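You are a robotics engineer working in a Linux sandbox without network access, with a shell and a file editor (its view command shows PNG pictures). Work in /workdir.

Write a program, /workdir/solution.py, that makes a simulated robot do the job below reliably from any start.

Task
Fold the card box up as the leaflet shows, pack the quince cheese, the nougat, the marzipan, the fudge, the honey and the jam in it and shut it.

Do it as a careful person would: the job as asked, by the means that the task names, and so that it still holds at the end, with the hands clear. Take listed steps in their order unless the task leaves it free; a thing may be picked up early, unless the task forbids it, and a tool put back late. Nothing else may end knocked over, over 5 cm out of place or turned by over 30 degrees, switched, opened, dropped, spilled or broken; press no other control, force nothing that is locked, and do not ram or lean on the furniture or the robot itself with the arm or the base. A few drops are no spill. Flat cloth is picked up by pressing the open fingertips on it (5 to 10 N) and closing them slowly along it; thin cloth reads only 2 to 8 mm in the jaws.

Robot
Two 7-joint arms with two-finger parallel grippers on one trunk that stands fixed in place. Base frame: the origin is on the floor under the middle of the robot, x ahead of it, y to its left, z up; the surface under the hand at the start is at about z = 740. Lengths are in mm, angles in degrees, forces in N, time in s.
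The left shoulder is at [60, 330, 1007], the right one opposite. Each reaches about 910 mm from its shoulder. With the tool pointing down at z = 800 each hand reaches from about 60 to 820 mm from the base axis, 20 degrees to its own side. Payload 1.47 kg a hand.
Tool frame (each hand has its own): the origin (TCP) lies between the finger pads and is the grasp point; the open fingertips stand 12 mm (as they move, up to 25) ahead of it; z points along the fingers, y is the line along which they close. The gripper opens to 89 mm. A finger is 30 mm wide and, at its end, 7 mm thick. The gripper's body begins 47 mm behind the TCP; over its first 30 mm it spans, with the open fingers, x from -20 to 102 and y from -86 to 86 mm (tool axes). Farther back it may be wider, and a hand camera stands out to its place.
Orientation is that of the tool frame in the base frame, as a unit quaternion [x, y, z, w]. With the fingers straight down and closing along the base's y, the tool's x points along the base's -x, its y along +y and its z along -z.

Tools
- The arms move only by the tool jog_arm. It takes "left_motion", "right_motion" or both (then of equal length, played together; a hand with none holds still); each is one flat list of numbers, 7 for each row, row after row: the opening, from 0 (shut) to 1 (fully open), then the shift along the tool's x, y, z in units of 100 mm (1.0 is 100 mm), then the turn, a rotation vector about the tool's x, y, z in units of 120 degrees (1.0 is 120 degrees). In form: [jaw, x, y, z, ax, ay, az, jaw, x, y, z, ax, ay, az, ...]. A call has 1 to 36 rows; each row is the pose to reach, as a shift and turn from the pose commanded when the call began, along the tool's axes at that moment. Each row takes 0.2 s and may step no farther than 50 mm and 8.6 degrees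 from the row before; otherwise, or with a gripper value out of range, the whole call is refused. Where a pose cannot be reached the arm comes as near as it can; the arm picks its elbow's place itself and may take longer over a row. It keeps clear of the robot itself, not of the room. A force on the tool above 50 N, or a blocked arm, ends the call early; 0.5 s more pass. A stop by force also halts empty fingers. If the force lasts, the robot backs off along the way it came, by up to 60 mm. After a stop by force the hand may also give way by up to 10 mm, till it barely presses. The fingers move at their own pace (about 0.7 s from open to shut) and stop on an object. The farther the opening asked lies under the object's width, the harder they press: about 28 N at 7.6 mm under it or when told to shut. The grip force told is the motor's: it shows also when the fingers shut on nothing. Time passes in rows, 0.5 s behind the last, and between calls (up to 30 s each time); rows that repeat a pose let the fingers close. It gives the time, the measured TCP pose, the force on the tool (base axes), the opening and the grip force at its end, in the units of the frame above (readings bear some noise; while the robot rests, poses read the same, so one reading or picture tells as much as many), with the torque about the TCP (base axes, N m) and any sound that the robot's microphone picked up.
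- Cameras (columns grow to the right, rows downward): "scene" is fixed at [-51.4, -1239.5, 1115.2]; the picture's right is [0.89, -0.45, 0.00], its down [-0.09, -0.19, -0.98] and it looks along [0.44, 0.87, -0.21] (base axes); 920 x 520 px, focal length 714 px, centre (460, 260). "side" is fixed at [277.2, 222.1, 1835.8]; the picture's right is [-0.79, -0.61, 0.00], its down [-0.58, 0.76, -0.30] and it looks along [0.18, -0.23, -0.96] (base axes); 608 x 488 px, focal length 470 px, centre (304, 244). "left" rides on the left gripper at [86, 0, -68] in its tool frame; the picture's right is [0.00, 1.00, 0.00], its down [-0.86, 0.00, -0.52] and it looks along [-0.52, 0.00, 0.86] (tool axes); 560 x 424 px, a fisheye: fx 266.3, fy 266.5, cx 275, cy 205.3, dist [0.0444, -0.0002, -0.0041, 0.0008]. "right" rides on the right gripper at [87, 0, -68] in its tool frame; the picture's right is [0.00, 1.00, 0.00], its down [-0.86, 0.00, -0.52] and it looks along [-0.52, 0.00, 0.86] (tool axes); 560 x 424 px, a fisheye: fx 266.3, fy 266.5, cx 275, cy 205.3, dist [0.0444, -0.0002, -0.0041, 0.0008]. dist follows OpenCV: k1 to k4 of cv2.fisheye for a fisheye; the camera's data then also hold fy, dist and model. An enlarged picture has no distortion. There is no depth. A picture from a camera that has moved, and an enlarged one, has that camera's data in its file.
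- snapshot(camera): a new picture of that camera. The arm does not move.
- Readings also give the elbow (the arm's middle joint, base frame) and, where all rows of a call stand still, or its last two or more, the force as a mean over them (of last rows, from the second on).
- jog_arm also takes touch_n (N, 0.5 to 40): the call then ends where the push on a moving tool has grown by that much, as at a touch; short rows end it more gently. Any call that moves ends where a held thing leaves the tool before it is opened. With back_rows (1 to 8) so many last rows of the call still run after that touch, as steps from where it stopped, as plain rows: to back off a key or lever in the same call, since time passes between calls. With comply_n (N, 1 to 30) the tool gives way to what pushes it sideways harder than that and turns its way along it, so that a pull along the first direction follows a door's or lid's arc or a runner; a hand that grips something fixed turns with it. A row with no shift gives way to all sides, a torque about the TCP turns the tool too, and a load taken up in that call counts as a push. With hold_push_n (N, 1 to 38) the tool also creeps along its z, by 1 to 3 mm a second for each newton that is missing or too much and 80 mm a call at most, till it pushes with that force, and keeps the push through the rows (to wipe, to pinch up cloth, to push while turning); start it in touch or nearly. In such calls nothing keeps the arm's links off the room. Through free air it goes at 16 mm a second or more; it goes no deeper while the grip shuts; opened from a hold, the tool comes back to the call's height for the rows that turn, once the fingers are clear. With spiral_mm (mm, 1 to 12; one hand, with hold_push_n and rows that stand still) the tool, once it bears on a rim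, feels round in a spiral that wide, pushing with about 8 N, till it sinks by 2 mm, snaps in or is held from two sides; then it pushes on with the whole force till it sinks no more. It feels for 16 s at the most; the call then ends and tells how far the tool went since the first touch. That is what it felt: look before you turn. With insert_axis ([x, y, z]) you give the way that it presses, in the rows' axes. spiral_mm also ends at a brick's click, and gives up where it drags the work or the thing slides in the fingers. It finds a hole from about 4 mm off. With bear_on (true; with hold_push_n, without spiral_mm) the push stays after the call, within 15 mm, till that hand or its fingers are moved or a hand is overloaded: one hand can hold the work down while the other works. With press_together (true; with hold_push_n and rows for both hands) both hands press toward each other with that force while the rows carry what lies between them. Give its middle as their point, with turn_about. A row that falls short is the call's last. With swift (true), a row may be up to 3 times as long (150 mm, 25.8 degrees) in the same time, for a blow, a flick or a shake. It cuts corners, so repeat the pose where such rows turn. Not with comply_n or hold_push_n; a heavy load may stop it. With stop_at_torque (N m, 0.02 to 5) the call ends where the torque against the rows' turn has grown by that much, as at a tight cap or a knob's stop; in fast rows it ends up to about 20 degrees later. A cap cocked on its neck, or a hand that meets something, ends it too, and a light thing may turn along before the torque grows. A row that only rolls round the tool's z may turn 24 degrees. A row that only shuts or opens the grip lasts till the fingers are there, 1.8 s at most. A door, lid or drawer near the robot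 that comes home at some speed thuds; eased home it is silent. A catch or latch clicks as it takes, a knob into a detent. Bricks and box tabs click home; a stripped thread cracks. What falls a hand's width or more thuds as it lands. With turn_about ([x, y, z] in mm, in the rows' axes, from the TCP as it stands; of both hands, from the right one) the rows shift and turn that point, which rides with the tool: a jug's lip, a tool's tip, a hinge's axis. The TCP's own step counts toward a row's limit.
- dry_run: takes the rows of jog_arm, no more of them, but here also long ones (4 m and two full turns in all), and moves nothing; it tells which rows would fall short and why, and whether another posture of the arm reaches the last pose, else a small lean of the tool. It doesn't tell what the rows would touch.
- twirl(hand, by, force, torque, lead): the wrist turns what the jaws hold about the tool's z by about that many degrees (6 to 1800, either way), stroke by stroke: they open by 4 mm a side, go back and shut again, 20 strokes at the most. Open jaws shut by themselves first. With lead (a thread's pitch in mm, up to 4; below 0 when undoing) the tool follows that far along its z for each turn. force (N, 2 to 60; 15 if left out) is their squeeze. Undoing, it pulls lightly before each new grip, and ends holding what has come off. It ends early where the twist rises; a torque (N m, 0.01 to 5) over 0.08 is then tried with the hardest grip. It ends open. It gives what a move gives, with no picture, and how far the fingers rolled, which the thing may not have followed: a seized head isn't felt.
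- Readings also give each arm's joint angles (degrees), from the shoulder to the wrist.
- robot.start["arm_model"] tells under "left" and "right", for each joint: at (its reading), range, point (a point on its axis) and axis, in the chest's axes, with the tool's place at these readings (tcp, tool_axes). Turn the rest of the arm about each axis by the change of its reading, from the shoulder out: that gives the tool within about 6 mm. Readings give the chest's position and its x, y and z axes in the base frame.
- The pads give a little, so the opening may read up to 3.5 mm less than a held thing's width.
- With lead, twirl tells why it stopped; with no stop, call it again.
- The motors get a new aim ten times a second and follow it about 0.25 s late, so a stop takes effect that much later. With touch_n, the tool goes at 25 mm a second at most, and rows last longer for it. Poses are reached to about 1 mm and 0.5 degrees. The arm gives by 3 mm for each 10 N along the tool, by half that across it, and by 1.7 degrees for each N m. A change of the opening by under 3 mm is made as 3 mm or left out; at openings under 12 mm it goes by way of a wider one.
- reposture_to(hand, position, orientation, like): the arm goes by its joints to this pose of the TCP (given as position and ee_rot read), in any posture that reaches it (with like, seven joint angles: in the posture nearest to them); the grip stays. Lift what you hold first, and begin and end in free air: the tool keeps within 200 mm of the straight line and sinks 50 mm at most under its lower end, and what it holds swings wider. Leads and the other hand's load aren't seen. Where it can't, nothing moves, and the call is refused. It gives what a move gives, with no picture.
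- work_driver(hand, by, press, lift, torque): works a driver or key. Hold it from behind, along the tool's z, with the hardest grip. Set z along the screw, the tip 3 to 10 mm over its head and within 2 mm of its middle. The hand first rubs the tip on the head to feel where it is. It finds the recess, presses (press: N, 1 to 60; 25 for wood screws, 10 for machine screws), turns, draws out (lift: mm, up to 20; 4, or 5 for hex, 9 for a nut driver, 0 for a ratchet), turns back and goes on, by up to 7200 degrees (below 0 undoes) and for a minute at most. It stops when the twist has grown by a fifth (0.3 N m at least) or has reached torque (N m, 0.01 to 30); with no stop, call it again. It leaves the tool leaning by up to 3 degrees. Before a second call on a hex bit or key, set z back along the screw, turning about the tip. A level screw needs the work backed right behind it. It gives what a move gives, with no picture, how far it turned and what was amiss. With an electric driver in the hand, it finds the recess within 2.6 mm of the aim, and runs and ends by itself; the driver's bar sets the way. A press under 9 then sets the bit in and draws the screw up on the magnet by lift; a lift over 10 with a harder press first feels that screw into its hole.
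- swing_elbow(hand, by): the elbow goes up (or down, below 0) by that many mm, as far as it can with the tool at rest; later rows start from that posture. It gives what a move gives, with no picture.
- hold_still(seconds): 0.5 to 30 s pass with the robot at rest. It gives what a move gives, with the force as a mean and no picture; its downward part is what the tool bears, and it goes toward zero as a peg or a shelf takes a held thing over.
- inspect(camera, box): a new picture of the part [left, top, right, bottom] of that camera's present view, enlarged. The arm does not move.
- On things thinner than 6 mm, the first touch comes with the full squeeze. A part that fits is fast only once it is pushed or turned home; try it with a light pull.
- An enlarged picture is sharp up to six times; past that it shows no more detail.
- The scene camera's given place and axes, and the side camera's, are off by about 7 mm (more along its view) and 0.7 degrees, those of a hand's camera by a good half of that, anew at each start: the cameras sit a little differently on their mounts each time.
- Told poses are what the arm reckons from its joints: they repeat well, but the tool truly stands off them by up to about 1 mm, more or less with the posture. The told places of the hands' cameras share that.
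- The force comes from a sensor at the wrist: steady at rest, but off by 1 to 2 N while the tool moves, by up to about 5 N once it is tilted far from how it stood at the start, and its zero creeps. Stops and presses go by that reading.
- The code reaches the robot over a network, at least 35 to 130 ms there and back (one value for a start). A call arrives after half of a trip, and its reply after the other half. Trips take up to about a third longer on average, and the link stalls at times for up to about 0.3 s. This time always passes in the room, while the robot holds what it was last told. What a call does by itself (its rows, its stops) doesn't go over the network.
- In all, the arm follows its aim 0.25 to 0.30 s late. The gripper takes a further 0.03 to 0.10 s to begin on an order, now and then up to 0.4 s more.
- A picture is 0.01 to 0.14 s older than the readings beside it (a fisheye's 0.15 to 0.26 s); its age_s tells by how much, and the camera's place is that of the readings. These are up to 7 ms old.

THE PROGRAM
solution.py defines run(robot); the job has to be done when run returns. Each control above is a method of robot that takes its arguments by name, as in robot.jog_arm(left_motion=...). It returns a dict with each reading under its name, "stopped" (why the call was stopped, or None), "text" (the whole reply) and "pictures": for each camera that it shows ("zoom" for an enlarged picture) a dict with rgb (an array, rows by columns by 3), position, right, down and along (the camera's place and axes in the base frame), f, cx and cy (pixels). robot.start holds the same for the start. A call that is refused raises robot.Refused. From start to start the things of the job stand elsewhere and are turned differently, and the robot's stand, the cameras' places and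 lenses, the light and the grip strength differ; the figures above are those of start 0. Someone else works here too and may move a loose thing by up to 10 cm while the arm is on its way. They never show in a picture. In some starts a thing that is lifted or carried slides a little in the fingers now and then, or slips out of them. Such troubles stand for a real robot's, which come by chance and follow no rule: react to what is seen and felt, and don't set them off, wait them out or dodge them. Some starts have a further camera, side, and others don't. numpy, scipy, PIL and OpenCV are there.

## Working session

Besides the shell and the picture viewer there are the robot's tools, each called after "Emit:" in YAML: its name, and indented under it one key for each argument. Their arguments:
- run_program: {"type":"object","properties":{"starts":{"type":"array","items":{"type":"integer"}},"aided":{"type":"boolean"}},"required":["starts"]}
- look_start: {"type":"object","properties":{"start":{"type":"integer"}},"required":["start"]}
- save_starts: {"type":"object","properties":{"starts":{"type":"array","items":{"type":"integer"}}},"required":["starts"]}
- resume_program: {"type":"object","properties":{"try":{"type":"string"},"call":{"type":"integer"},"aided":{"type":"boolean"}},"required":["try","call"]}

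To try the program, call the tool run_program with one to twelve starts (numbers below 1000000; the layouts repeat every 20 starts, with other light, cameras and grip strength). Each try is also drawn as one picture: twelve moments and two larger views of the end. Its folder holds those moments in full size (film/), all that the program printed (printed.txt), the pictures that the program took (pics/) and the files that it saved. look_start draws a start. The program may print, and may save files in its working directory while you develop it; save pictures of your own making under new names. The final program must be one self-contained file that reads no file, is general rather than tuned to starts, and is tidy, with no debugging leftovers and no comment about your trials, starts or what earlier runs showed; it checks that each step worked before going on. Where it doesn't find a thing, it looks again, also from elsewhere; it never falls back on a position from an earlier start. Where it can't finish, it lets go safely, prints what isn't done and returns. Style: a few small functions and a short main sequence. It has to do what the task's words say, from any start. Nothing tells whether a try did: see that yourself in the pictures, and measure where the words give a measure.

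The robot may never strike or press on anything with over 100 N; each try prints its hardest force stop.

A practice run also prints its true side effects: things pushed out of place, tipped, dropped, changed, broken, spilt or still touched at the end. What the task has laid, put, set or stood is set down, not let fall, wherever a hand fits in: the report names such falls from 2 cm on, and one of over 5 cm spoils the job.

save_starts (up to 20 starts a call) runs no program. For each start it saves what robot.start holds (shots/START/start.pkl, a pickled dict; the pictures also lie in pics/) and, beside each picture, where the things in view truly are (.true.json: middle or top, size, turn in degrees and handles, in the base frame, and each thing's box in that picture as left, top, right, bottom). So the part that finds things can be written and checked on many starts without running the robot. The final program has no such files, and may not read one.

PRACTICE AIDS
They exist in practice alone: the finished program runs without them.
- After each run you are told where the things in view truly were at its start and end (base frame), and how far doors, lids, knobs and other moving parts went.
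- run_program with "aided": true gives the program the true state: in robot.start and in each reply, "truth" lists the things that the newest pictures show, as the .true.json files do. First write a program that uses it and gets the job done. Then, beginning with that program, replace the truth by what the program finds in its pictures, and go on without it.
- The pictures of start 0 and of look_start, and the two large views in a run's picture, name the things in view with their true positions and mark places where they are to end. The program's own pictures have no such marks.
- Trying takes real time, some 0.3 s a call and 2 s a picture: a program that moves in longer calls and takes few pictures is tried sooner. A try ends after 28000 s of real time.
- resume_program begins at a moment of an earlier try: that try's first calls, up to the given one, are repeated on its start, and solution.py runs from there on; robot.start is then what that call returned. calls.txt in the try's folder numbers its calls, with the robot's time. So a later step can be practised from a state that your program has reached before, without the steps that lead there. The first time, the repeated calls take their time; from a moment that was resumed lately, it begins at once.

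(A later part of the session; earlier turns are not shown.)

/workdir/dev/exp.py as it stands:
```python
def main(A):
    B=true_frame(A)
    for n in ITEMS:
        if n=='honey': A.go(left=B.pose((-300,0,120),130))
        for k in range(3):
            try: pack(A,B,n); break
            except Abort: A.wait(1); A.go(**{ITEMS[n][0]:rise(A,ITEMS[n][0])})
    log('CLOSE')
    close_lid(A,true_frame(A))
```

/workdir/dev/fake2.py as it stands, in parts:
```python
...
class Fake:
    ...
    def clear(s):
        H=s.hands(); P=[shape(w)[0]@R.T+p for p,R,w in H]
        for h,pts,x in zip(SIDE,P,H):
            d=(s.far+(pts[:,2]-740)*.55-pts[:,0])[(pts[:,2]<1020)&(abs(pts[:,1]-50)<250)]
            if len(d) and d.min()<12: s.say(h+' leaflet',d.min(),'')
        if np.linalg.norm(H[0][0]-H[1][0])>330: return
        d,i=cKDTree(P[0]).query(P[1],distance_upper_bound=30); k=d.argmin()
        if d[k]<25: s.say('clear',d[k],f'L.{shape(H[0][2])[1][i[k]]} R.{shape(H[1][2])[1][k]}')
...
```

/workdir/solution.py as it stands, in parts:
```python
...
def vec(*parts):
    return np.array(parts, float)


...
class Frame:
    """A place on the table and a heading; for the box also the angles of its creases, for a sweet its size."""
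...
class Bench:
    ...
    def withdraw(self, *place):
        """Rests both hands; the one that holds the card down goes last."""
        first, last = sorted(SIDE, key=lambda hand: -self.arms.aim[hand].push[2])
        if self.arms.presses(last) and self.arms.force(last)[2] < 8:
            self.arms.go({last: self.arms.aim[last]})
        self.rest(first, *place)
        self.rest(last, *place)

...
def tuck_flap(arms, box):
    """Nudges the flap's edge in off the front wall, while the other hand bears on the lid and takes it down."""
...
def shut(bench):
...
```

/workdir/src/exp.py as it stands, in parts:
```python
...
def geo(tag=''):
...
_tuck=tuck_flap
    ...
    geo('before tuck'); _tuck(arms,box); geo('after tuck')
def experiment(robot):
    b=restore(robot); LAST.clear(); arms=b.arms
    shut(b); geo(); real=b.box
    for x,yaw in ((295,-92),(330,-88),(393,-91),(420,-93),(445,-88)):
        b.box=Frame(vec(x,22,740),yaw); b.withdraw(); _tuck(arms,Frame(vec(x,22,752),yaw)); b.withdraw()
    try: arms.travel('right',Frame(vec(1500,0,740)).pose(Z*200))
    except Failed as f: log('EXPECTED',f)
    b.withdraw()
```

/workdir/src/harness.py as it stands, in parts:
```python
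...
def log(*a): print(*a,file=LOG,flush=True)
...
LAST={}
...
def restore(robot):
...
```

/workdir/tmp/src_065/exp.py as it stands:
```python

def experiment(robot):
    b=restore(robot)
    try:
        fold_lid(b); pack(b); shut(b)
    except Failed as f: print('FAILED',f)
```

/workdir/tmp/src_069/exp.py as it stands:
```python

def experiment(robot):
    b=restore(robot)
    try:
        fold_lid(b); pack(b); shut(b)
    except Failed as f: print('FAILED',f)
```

```bash
cd /workdir && python3 - <<'E'
s=open('src/exp.py').read()
i=s.index('def experiment')
s=s[:i]+'''def experiment(robot):
    b=restore(robot); LAST.clear(); arms=b.arms
    shut(b); geo(); real=b.box
    for x,yaw in ((280,-88),(268,-92),(255,-89)):
        log('REACH',x,yaw)
        try:
            b.box=Frame(vec(x,22,740),yaw); b.withdraw(); _tuck(arms,Frame(vec(x,22,752),yaw)); b.withdraw(); log('REACH OK',x)
        except Failed as f:
            log('REACH FAILED',x,f); b.withdraw()
    b.withdraw()
'''
open('src/exp.py','w').write(s)
E
dev/mk exp && wc -l solution.py && grep -n "def log" -A6 src/harness.py | head -20
```

```text
1551 solution.py
6:def log(*a): print(*a,file=LOG,flush=True)
7-def fm(v,d=0): return '('+','.join(f'{x:.{d}f}' for x in v)+')'
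8-SHORT={'left side':'Ls','right side':'Rs','left front ear':'Lfe','right front ear':'Rfe','left back ear':'Lbe','right back ear':'Rbe','front wall':'fw','wall top':'wt','inner wall':'iw','back wall':'bw','lid':'lid','lid flap':'flap','left lid wing':'Lw','right lid wing':'Rw'}
9-def note(r):
10-    if r.get('truth'):
11-        NOW.clear(); NOW.update({t['name']:t for t in r['truth']}); TRUTH.update(NOW)
12-class Spy:
```

Emit:
resume_program:
  try: "089_start132"
  call: 565
  aided: false

```text
start 132: the program ran to its end; ended at 1170 s after 31 calls; force stops 0; side effects: none; picture: runs/101_start132/film.png
truly, at the start (base frame, mm): card box middle [454.0, -89.0, 741.0], turned 3.0 degrees; quince cheese middle [453.0, 378.0, 750.0], turned 92.0 degrees; card box inside top [454.0, -88.0, 743.0], turned 3.0 degrees; nougat middle [586.0, 395.0, 749.0], turned -114.0 degrees; marzipan middle [321.0, 329.0, 749.0], turned 149.0 degrees; fudge middle [345.0, -466.0, 750.0], turned 64.0 degrees; honey middle [506.0, -345.0, 751.0], turned 87.0 degrees; jam middle [404.0, -340.0, 751.0], turned 59.0 degrees; card box wall top middle [460.0, -235.0, 741.0], turned to -0.0 degrees (shut 90.0, open 0.0); card box inner wall middle [462.0, -264.0, 741.0], turned to -0.0 degrees (shut 90.0, open 0.0); card box front wall middle [459.0, -206.0, 741.0], turned to -0.0 degrees (shut 90.0, open 0.0); card box right front ear middle [591.0, -201.0, 741.0], turned to -0.0 degrees (shut 90.0, open 0.0); card box left front ear middle [327.0, -213.0, 741.0], turned to -0.0 degrees (shut 90.0, open 0.0); card box right side middle [586.0, -83.0, 741.0], turned to 0.0 degrees (shut 90.0, open 0.0); card box left lid wing middle [321.0, 138.0, 741.0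], turned to 0.0 degrees (shut 90.0, open 0.0); card box lid middle [443.0, 140.0, 741.0], turned to 0.0 degrees (shut 90.0, open 0.0)
truly, at the end (base frame, mm): card box middle [364.0, 24.0, 741.0], turned -90.0 degrees; quince cheese middle [411.0, -26.0, 753.0], turned 1.0 degrees; card box inside top [366.0, 24.0, 743.0], turned -90.0 degrees; nougat middle [404.0, 31.0, 752.0], turned 91.0 degrees; marzipan middle [405.0, 81.0, 752.0], turned 91.0 degrees; fudge middle [324.0, 85.0, 753.0], turned -179.0 degrees; honey middle [324.0, 21.0, 754.0], turned 164.0 degrees; jam middle [327.0, -37.0, 754.0], turned 30.0 degrees; card box left lid wing middle [363.0, 126.0, 795.0], turned to 87.8 degrees (shut 90.0, open 0.0); card box left side middle [363.0, 130.0, 767.0], turned to 89.7 degrees (shut 90.0, open 0.0); card box right lid wing middle [364.0, -79.0, 795.0], turned to 87.8 degrees (shut 90.0, open 0.0); card box right side middle [364.0, -83.0, 767.0], turned to 89.7 degrees (shut 90.0, open 0.0); card box left back ear middle [449.0, 102.0, 767.0], turned to 95.1 degrees (shut 90.0, open 0.0); card box lid middle [372.0, 24.0, 813.0], turned to 76.6 degrees (shut 90.0, open 0.0); card box lid flap middle [284.0, 23.0, 813.0], turned to 93.9 degrees (shut 90.0, open 0.0); card box right back ear middle [448.0, -54.0, 767.0], turned to 97.9 degrees (shut 90.0, open 0.0)
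truly, parts that move: card box wall top turns from 90 (shut) to 0 (open) degrees: -0 at the start, -0 to 94.8 on the way, 94.8 at the end; card box inner wall turns from 90 (shut) to 0 (open) degrees: -0 at the start, -0 to 91.1 on the way, 84.4 at the end; card box front wall turns from 90 (shut) to 0 (open) degrees: -0 at the start, -0 to 89.5 on the way, 89.5 at the end; card box right front ear turns from 90 (shut) to 0 (open) degrees: -0 at the start, -0 to -0 on the way, -0 at the end; card box left front ear turns from 90 (shut) to 0 (open) degrees: -0 at the start, -0 to -0 on the way, -0 at the end; card box right side turns from 90 (shut) to 0 (open) degrees: 0 at the start, 0 to 89.8 on the way, 89.7 at the end; card box left lid wing turns from 90 (shut) to 0 (open) degrees: 0 at the start, 0 to 105.2 on the way, 87.8 at the end; card box lid turns from 90 (shut) to 0 (open) degrees: 0 at the start, 0 to 76.6 on the way, 76.6 at the end
```

```bash
cd /workdir && ls runs/101_start132 && cut -c1-420 runs/101_start132/log.txt; cat runs/101_start132/printed.txt
```

```text
calls.txt
film
film.png
full.txt
log.txt
pics
printed.txt
shots.pkl
solution.py
states.pkl
LOOK #4 0.87 box(364.1,23.6,740.0)y-89.7 bw=37 lid=7
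#5 t1116 shut_lid:1330 T | (0)y0  | L:w0 R:w0 
#6 t1118 shut_lid:1330 T | (0)y0  | L:w0 R:F(0,-1,2)w0 
#7 t1120 shut_lid:1331 | (0)y0  | L:w55 R:F(-0,-1,3)w55 
#8 t1122 shut_lid:1332 | (0)y0  | L:w55 R:F(0,-2,3)w55 
#9 t1126 shut_lid:1333 | (0)y0  | L:e(0,4,1)F(-0,7,2)w37 R:e(1,-4,0)F(1,-7,3)w38 
#10 t1129 shut_lid:1335 | (0)y0  | L:e(-0,3,0)F(-2,8,2)w40 R:e(-0,-3,0)F(1,-8,1)w40 
#11 t1130 shut_lid:1337 | (0)y0  | L:w66 R:F(0,-1,2)w67 
#12 t1132 shut_lid:1338 | (0)y0  | L:F(1,-0,2)w72 R:F(1,-1,2)w72 stopped in row 5 (right hand): the force on the tool changed by as muc
#13 t1134 shut_lid:1339 | (0)y0  | L:e(-2,1,-1)w76 R:F(0,-1,2)w75 
#14 t1135 rest:629 | (0)y0  | L:e(-2,0,-1)w76 R:F(0,-1,2)w75 
#16 t1140 rest:630 | (0)y0  | L:w0 R:F(0,-1,2)w75 
#16 t1140 rest:630 T | (0)y0  | L:w0 R:F(0,-1,2)w75 
#17 t1141 rest:629 | (0)y0  | L:w0 R:F(0,-1,2)w75 
#19 t1145 rest:630 | (0)y0  | L:w0 R:w0 
#19 t1145 rest:630 T | (0)y0  | L:w0 R:w0 
LOOK #23 0.96 box(365.7,23.8,740.0)y-89.6 Rw=90 Lw=90 bw=90 lid=78
#24 t1154 press_lid:1372 T | (0)y0  | L:w0 R:w0 
#25 t1162 press_lid:1373 | (0)y0  | L:w0 R:F(1,-0,1)w0 stopped in row 36 (right hand): the force on the tool changed by as mu
#26 t1163 rest:629 | (0)y0  | L:w0 R:w0 
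#27 t1168 rest:630 T | (0)y0  | L:w0 R:w0 
LOOK #31 0.96 box(365.6,23.7,740.0)y-89.5 bw=90 lid=78
EXC un
    try: (globals().get('experiment') or _run)(Spy(robot))
         ~~~~~~~~~~~~~~~~~~~~~~~~~~~~~~~~~~~~~^^^^^^^^^^^^
  File "solution.py", line 1544, in experiment
    shut(b); geo(); real=b.box
    ~~~~^^^
  File "solution.py", line 1381, in shut
    bench.attempt(action, looks_shut, dict.fromkeys(['back', 'lid', ('wing', 1), ('wing', -1)], 90))
    ~~~~~~~~~~~~~^^^^^^^^^^^^^^^^^^^^^^^^^^^^^^^^^^^^^^^^^^^^^^^^^^^^^^^^^^^^^^^^^^^^^^^^^^^^^^^^^^^
  File "solution.py", line 710, in attempt
    action(self.arms, self.box)
    ~~~~~~^^^^^^^^^^^^^^^^^^^^^
  File "solution.py", line 1541, in tuck_flap
    geo('before tuck'); _tuck(arms,box); geo('after tuck')
    ~~~^^^^^^^^^^^^^^^
  File "solution.py", line 1524, in geo
    c=TRUTH['card box']; f=Frame(vec(*c['centre'][:2],740),c['yaw']); s=f"GEO {tag} box{fm(c['centre'])} tilt{c.get('tilt')}"
      ~~~~~^^^^^^^^^^^^
KeyError: 'card box'
```

View /workdir/runs/101_start132/film.png

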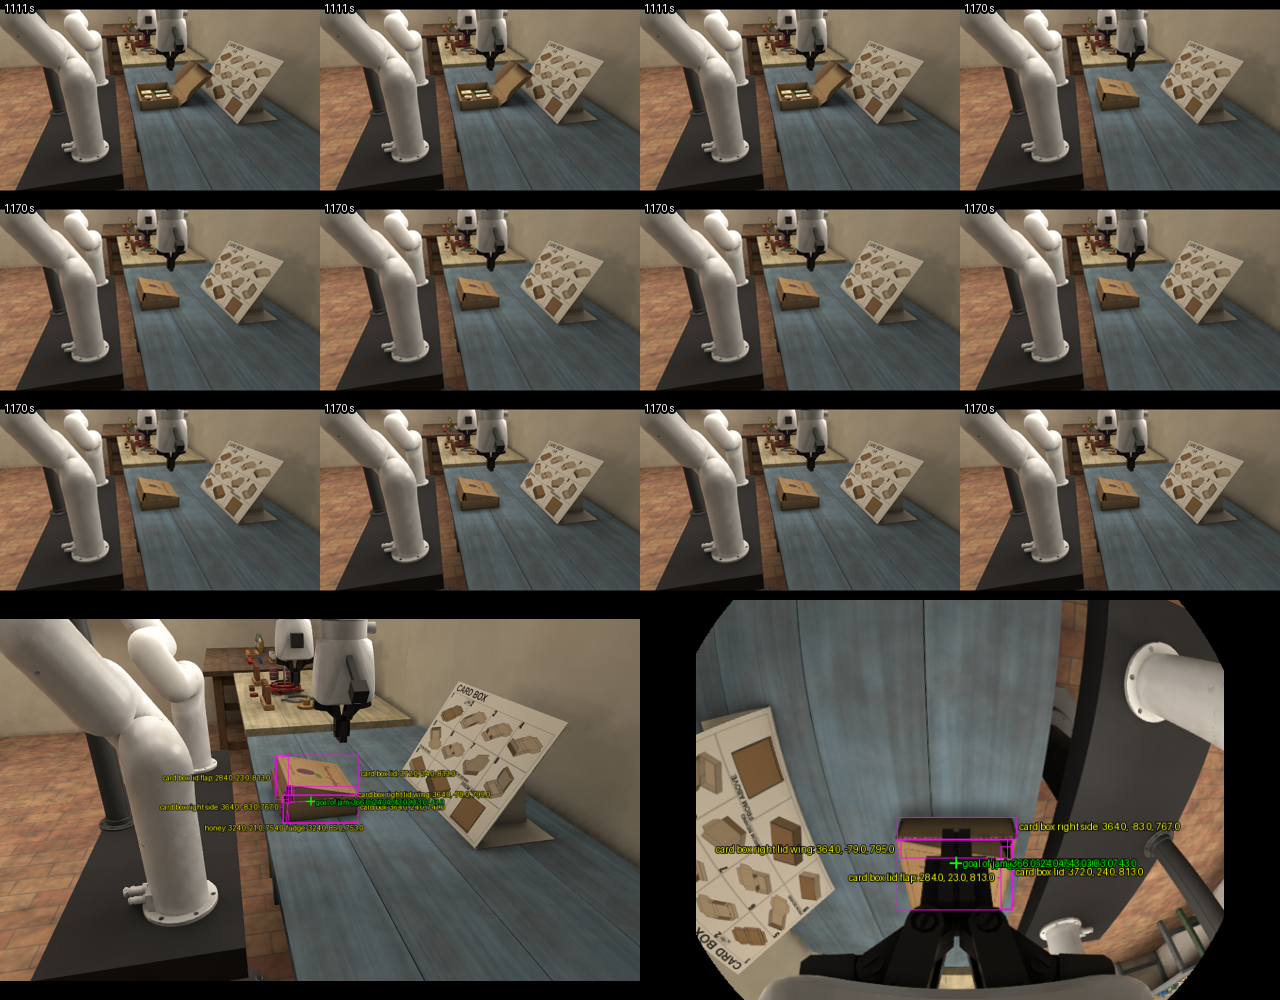

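```bash
cd /workdir && cat > src/exp.py <<'E'
def experiment(robot):
    b=restore(robot); LAST.clear(); arms=b.arms
    shut(b); log('SHUT DONE')
    for x,yaw in ((280,-88),(268,-92),(255,-89)):
        log('REACH',x,yaw)
        try:
            b.box=Frame(vec(x,22,740),yaw); b.withdraw(); tuck_flap(arms,Frame(vec(x,22,752),yaw)); b.withdraw(); log('REACH OK',x)
        except Failed as f:
            log('REACH FAILED',x,f); b.withdraw()
    b.withdraw()
E
dev/mk exp && wc -l solution.py
```

```text
1531 solution.py
```

Emit:
resume_program:
  try: "089_start132"
  call: 565
  aided: false

```text
start 132: the program ran to its end; ended at 1311 s after 88 calls; force stops 0; side effects: none; picture: runs/102_start132/film.png
truly, at the start (base frame, mm): card box middle [454.0, -89.0, 741.0], turned 3.0 degrees; quince cheese middle [453.0, 378.0, 750.0], turned 92.0 degrees; card box inside top [454.0, -88.0, 743.0], turned 3.0 degrees; nougat middle [586.0, 395.0, 749.0], turned -114.0 degrees; marzipan middle [321.0, 329.0, 749.0], turned 149.0 degrees; fudge middle [345.0, -466.0, 750.0], turned 64.0 degrees; honey middle [506.0, -345.0, 751.0], turned 87.0 degrees; jam middle [404.0, -340.0, 751.0], turned 59.0 degrees; card box wall top middle [460.0, -235.0, 741.0], turned to -0.0 degrees (shut 90.0, open 0.0); card box inner wall middle [462.0, -264.0, 741.0], turned to -0.0 degrees (shut 90.0, open 0.0); card box front wall middle [459.0, -206.0, 741.0], turned to -0.0 degrees (shut 90.0, open 0.0); card box right front ear middle [591.0, -201.0, 741.0], turned to -0.0 degrees (shut 90.0, open 0.0); card box left front ear middle [327.0, -213.0, 741.0], turned to -0.0 degrees (shut 90.0, open 0.0); card box right side middle [586.0, -83.0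, 741.0], turned to 0.0 degrees (shut 90.0, open 0.0); card box left lid wing middle [321.0, 138.0, 741.0], turned to 0.0 degrees (shut 90.0, open 0.0); card box lid middle [443.0, 140.0, 741.0], turned to 0.0 degrees (shut 90.0, open 0.0)
truly, at the end (base frame, mm): card box middle [365.0, 24.0, 741.0], turned -90.0 degrees; quince cheese middle [412.0, -26.0, 753.0], turned 1.0 degrees; card box inside top [367.0, 24.0, 743.0], turned -90.0 degrees; nougat middle [405.0, 31.0, 752.0], turned 91.0 degrees; marzipan middle [406.0, 81.0, 752.0], turned 91.0 degrees; fudge middle [325.0, 85.0, 753.0], turned -179.0 degrees; honey middle [325.0, 21.0, 754.0], turned 164.0 degrees; jam middle [327.0, -36.0, 754.0], turned 30.0 degrees; card box left lid wing middle [366.0, 126.0, 771.0], turned to 87.9 degrees (shut 90.0, open 0.0); card box left side middle [364.0, 130.0, 767.0], turned to 89.6 degrees (shut 90.0, open 0.0); card box right lid wing middle [367.0, -79.0, 771.0], turned to 87.9 degrees (shut 90.0, open 0.0); card box wall top middle [276.0, 23.0, 792.0], turned to 93.6 degrees (shut 90.0, open 0.0); card box right side middle [365.0, -83.0, 767.0], turned to 89.7 degrees (shut 90.0, open 0.0); card box lid flap middle [286.0, 23.0, 769.0], turned to 95.0 degrees (shut 90.0, open 0.0); card box front wall middle [273.0, 23.0, 767.0], turned to 89.5 degrees (shut 90.0, open 0.0); card box inner wall middle [280.0, 23.0, 767.0], turned to 85.6 degrees (shut 90.0, open 0.0)
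truly, parts that move: card box wall top turns from 90 (shut) to 0 (open) degrees: -0 at the start, -0 to 93.6 on the way, 93.6 at the end; card box inner wall turns from 90 (shut) to 0 (open) degrees: -0 at the start, -0 to 91.1 on the way, 85.6 at the end; card box front wall turns from 90 (shut) to 0 (open) degrees: -0 at the start, -0 to 89.5 on the way, 89.5 at the end; card box right front ear turns from 90 (shut) to 0 (open) degrees: -0 at the start, -0 to -0 on the way, -0 at the end; card box left front ear turns from 90 (shut) to 0 (open) degrees: -0 at the start, -0 to -0 on the way, -0 at the end; card box right side turns from 90 (shut) to 0 (open) degrees: 0 at the start, 0 to 89.8 on the way, 89.7 at the end; card box left lid wing turns from 90 (shut) to 0 (open) degrees: 0 at the start, 0 to 104.6 on the way, 87.9 at the end; card box lid turns from 90 (shut) to 0 (open) degrees: 0 at the start, 0 to 90.8 on the way, 90.8 at the end
```

```bash
cd /workdir && dev/mk final && md5sum solution.py tmp/final_100.py runs/100_start161/solution.py && cut -c1-200 runs/102_start132/log.txt | sed -n '15,200p'; cat runs/102_start132/printed.txt
```

```text
a6b078009c1c5d30abb6f545a718a99c  solution.py
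a6b078009c1c5d30abb6f545a718a99c  tmp/final_100.py
a6b078009c1c5d30abb6f545a718a99c  runs/100_start161/solution.py
#19 t1146 rest:630 | (0)y0  | L:w0 R:w0 
#19 t1146 rest:630 T | (0)y0  | L:w0 R:w0 
LOOK #23 0.97 box(366.7,23.8,740.0)y-89.6 Rw=90 Lw=90 bw=91 lid=75
#24 t1155 press_lid:1372 T | (0)y0  | L:w0 R:w0 
#25 t1163 press_lid:1373 | (0)y0  | L:w0 R:F(1,-0,1)w0 stopped in row 36 (right hand): the force on the tool changed by as mu
#26 t1164 rest:629 | (0)y0  | L:w0 R:e(-2,-1,-0)w0 
#27 t1168 rest:630 T | (0)y0  | L:w0 R:w0 
LOOK #31 0.97 box(366.5,24.0,740.0)y-89.5 bw=91 lid=77
#32 t1176 tuck_flap:1351 T | (0)y0  | L:w0 R:w0 
#33 t1179 tuck_flap:1352 T | (0)y0  | L:w0 R:w0 
#34 t1181 tuck_flap:1353 | (0)y0  | L:w0 R:w0 
#35 t1186 tuck_flap:1354 | (0)y0  | L:e(-0,-0,-2)F(-0,-0,3)w0 R:w0 
#36 t1188 tuck_flap:1356 | (0)y0  | L:w0 R:w0 
#37 t1189 rest:629 | (0)y0  | L:w0 R:w0 
#38 t1192 rest:630 T | (0)y0  | L:w0 R:w0 
#39 t1192 rest:629 | (0)y0  | L:w0 R:w0 
#40 t1197 rest:630 T | (0)y0  | L:w0 R:w0 
LOOK #44 0.96 box(366.9,23.9,740.0)y-89.6 Rw=90 Lw=90 bw=91 lid=83
#45 t1206 press_lid:1372 T | (0)y0  | L:w0 R:w0 
#47 t1217 press_lid:1373 | (0)y0  | L:w0 R:F(-1,-0,3)w0 
#48 t1218 rest:629 | (0)y0  | L:w0 R:w0 
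#49 t1223 rest:630 T | (0)y0  | L:w0 R:w0 
SHUT DONE
REACH 280 -88
#50 t1224 rest:629 | (0)y0  | L:w0 R:w0 
#51 t1225 rest:630 T | (0)y0  | L:w0 R:w0 
#52 t1226 rest:629 | (0)y0  | L:w0 R:w0 
#53 t1227 rest:630 T | (0)y0  | L:w0 R:w0 
#54 t1232 tuck_flap:1351 T | (0)y0  | L:w0 R:w0 
#55 t1234 tuck_flap:1352 T | (0)y0  | L:w0 R:w0 
#56 t1237 tuck_flap:1353 | (0)y0  | L:w0 R:w0 
#57 t1241 tuck_flap:1354 | (0)y0  | L:e(-1,1,-3)w0 R:w0 
#58 t1244 tuck_flap:1356 | (0)y0  | L:w0 R:w0 
#59 t1245 rest:629 | (0)y0  | L:w0 R:w0 
#60 t1247 rest:630 T | (0)y0  | L:w0 R:w0 
#61 t1248 rest:629 | (0)y0  | L:w0 R:w0 
#62 t1253 rest:630 T | (0)y0  | L:w0 R:w0 
REACH OK 280
REACH 268 -92
#63 t1254 rest:629 | (0)y0  | L:w0 R:w0 
#64 t1255 rest:630 T | (0)y0  | L:w0 R:w0 
#65 t1256 rest:629 | (0)y0  | L:w0 R:w0 
#66 t1257 rest:630 T | (0)y0  | L:w0 R:w0 
#67 t1261 tuck_flap:1351 T | (0)y0  | L:w0 R:w0 
#68 t1264 tuck_flap:1352 T | (0)y0  | L:w0 R:w0 
#69 t1266 tuck_flap:1353 | (0)y0  | L:w0 R:w0 
#70 t1270 tuck_flap:1354 | (0)y0  | L:e(-0,1,-3)w0 R:w0 
#71 t1273 tuck_flap:1356 | (0)y0  | L:w0 R:w0 
#72 t1274 rest:629 | (0)y0  | L:w0 R:w0 
#73 t1277 rest:630 T | (0)y0  | L:w0 R:w0 
#74 t1278 rest:629 | (0)y0  | L:w0 R:w0 
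#75 t1282 rest:630 T | (0)y0  | L:w0 R:w0 
REACH OK 268
REACH 255 -89
#76 t1283 rest:629 | (0)y0  | L:w0 R:w0 
#77 t1284 rest:630 T | (0)y0  | L:w0 R:w0 
#78 t1285 rest:629 | (0)y0  | L:w0 R:w0 
#79 t1286 rest:630 T | (0)y0  | L:w0 R:w0 
#80 t1291 tuck_flap:1351 T | (0)y0  | L:w0 R:w0 
#81 t1293 tuck_flap:1352 T | (0)y0  | L:w0 R:w0 
#82 t1295 tuck_flap:1353 | (0)y0  | L:w0 R:w0 
#83 t1300 tuck_flap:1354 | (0)y0  | L:e(0,1,-3)w0 R:w0 
#84 t1302 tuck_flap:1356 | (0)y0  | L:w0 R:w0 
#85 t1303 rest:629 | (0)y0  | L:w0 R:w0 
#86 t1305 rest:630 T | (0)y0  | L:w0 R:w0 
#87 t1306 rest:629 | (0)y0  | L:w0 R:w0 
#88 t1311 rest:630 T | (0)y0  | L:w0 R:w0 
REACH OK 255
```

View /workdir/runs/102_start132/film.png

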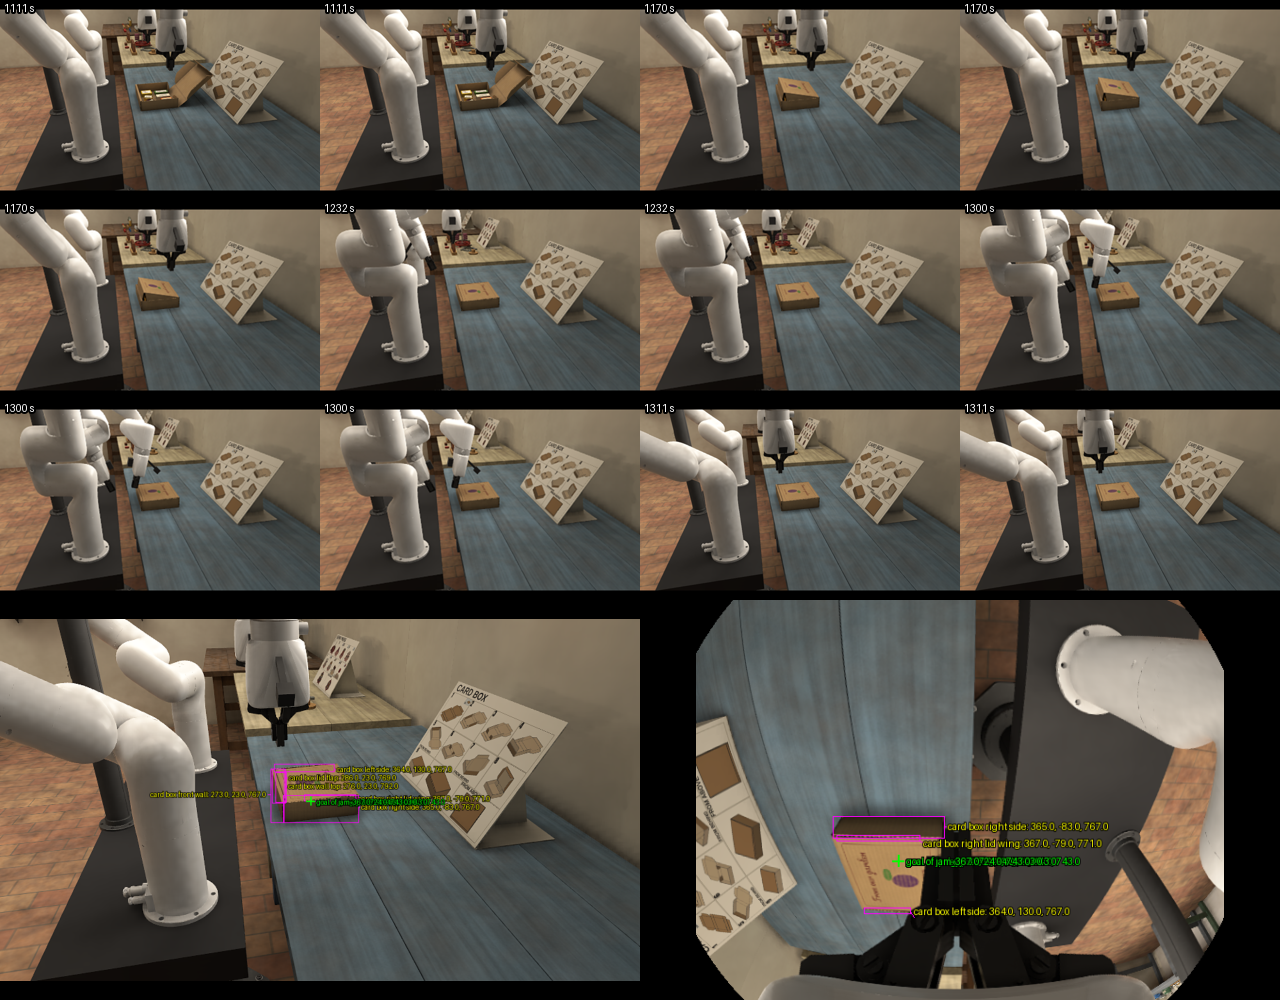

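```bash
cd /workdir && for r in runs/100_start*; do echo "== $r $(md5sum < $r/solution.py | cut -c1-8)"; cut -c1-130 $r/printed.txt; done; md5sum solution.py; grep -nE "truth|open\(|pickle|imwrite" solution.py
```

```text
== runs/100_start132 a6b07800
The box is folded, packed and shut.
== runs/100_start147 a6b07800
The box is folded, packed and shut.
== runs/100_start152 a6b07800
The box is folded, packed and shut.
== runs/100_start153 a6b07800
The box is folded, packed and shut.
== runs/100_start154 a6b07800
Interrupted: stopped in row 12 (left hand): the held thing left the tool; the commanded pose is now the measured one
Interrupted: stopped in row 6 (left hand): the held thing left the tool; the commanded pose is now the measured one
The box is folded, packed and shut.
== runs/100_start155 a6b07800
The box is folded, packed and shut.
== runs/100_start156 a6b07800
Interrupted: stopped in row 7 (left hand): the held thing left the tool; the commanded pose is now the measured one
Interrupted: stopped in row 13 (right hand): the held thing left the tool; the commanded pose is now the measured one
The box is folded, packed and shut.
== runs/100_start157 a6b07800
The box is folded, packed and shut.
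== runs/100_start158 a6b07800
Interrupted: stopped in row 7 (left hand): the held thing left the tool; the commanded pose is now the measured one
Interrupted: the quince cheese was not gripped squarely
Interrupted: stopped in row 13 (left hand): the held thing left the tool; the commanded pose is now the measured one
The box is folded, packed and shut.
== runs/100_start159 a6b07800
Interrupted: the marzipan was not gripped squarely
The box is folded, packed and shut.
== runs/100_start160 a6b07800
Interrupted: stopped in row 2 (right hand): the held thing left the tool; the commanded pose is now the measured one
The box is folded, packed and shut.
== runs/100_start161 a6b07800
Interrupted: stopped in row 5 (left hand): the force on the tool passed its limit at 50 N (the readings are from after the stop); 
The box is folded, packed and shut.
a6b078009c1c5d30abb6f545a718a99c  solution.py
```

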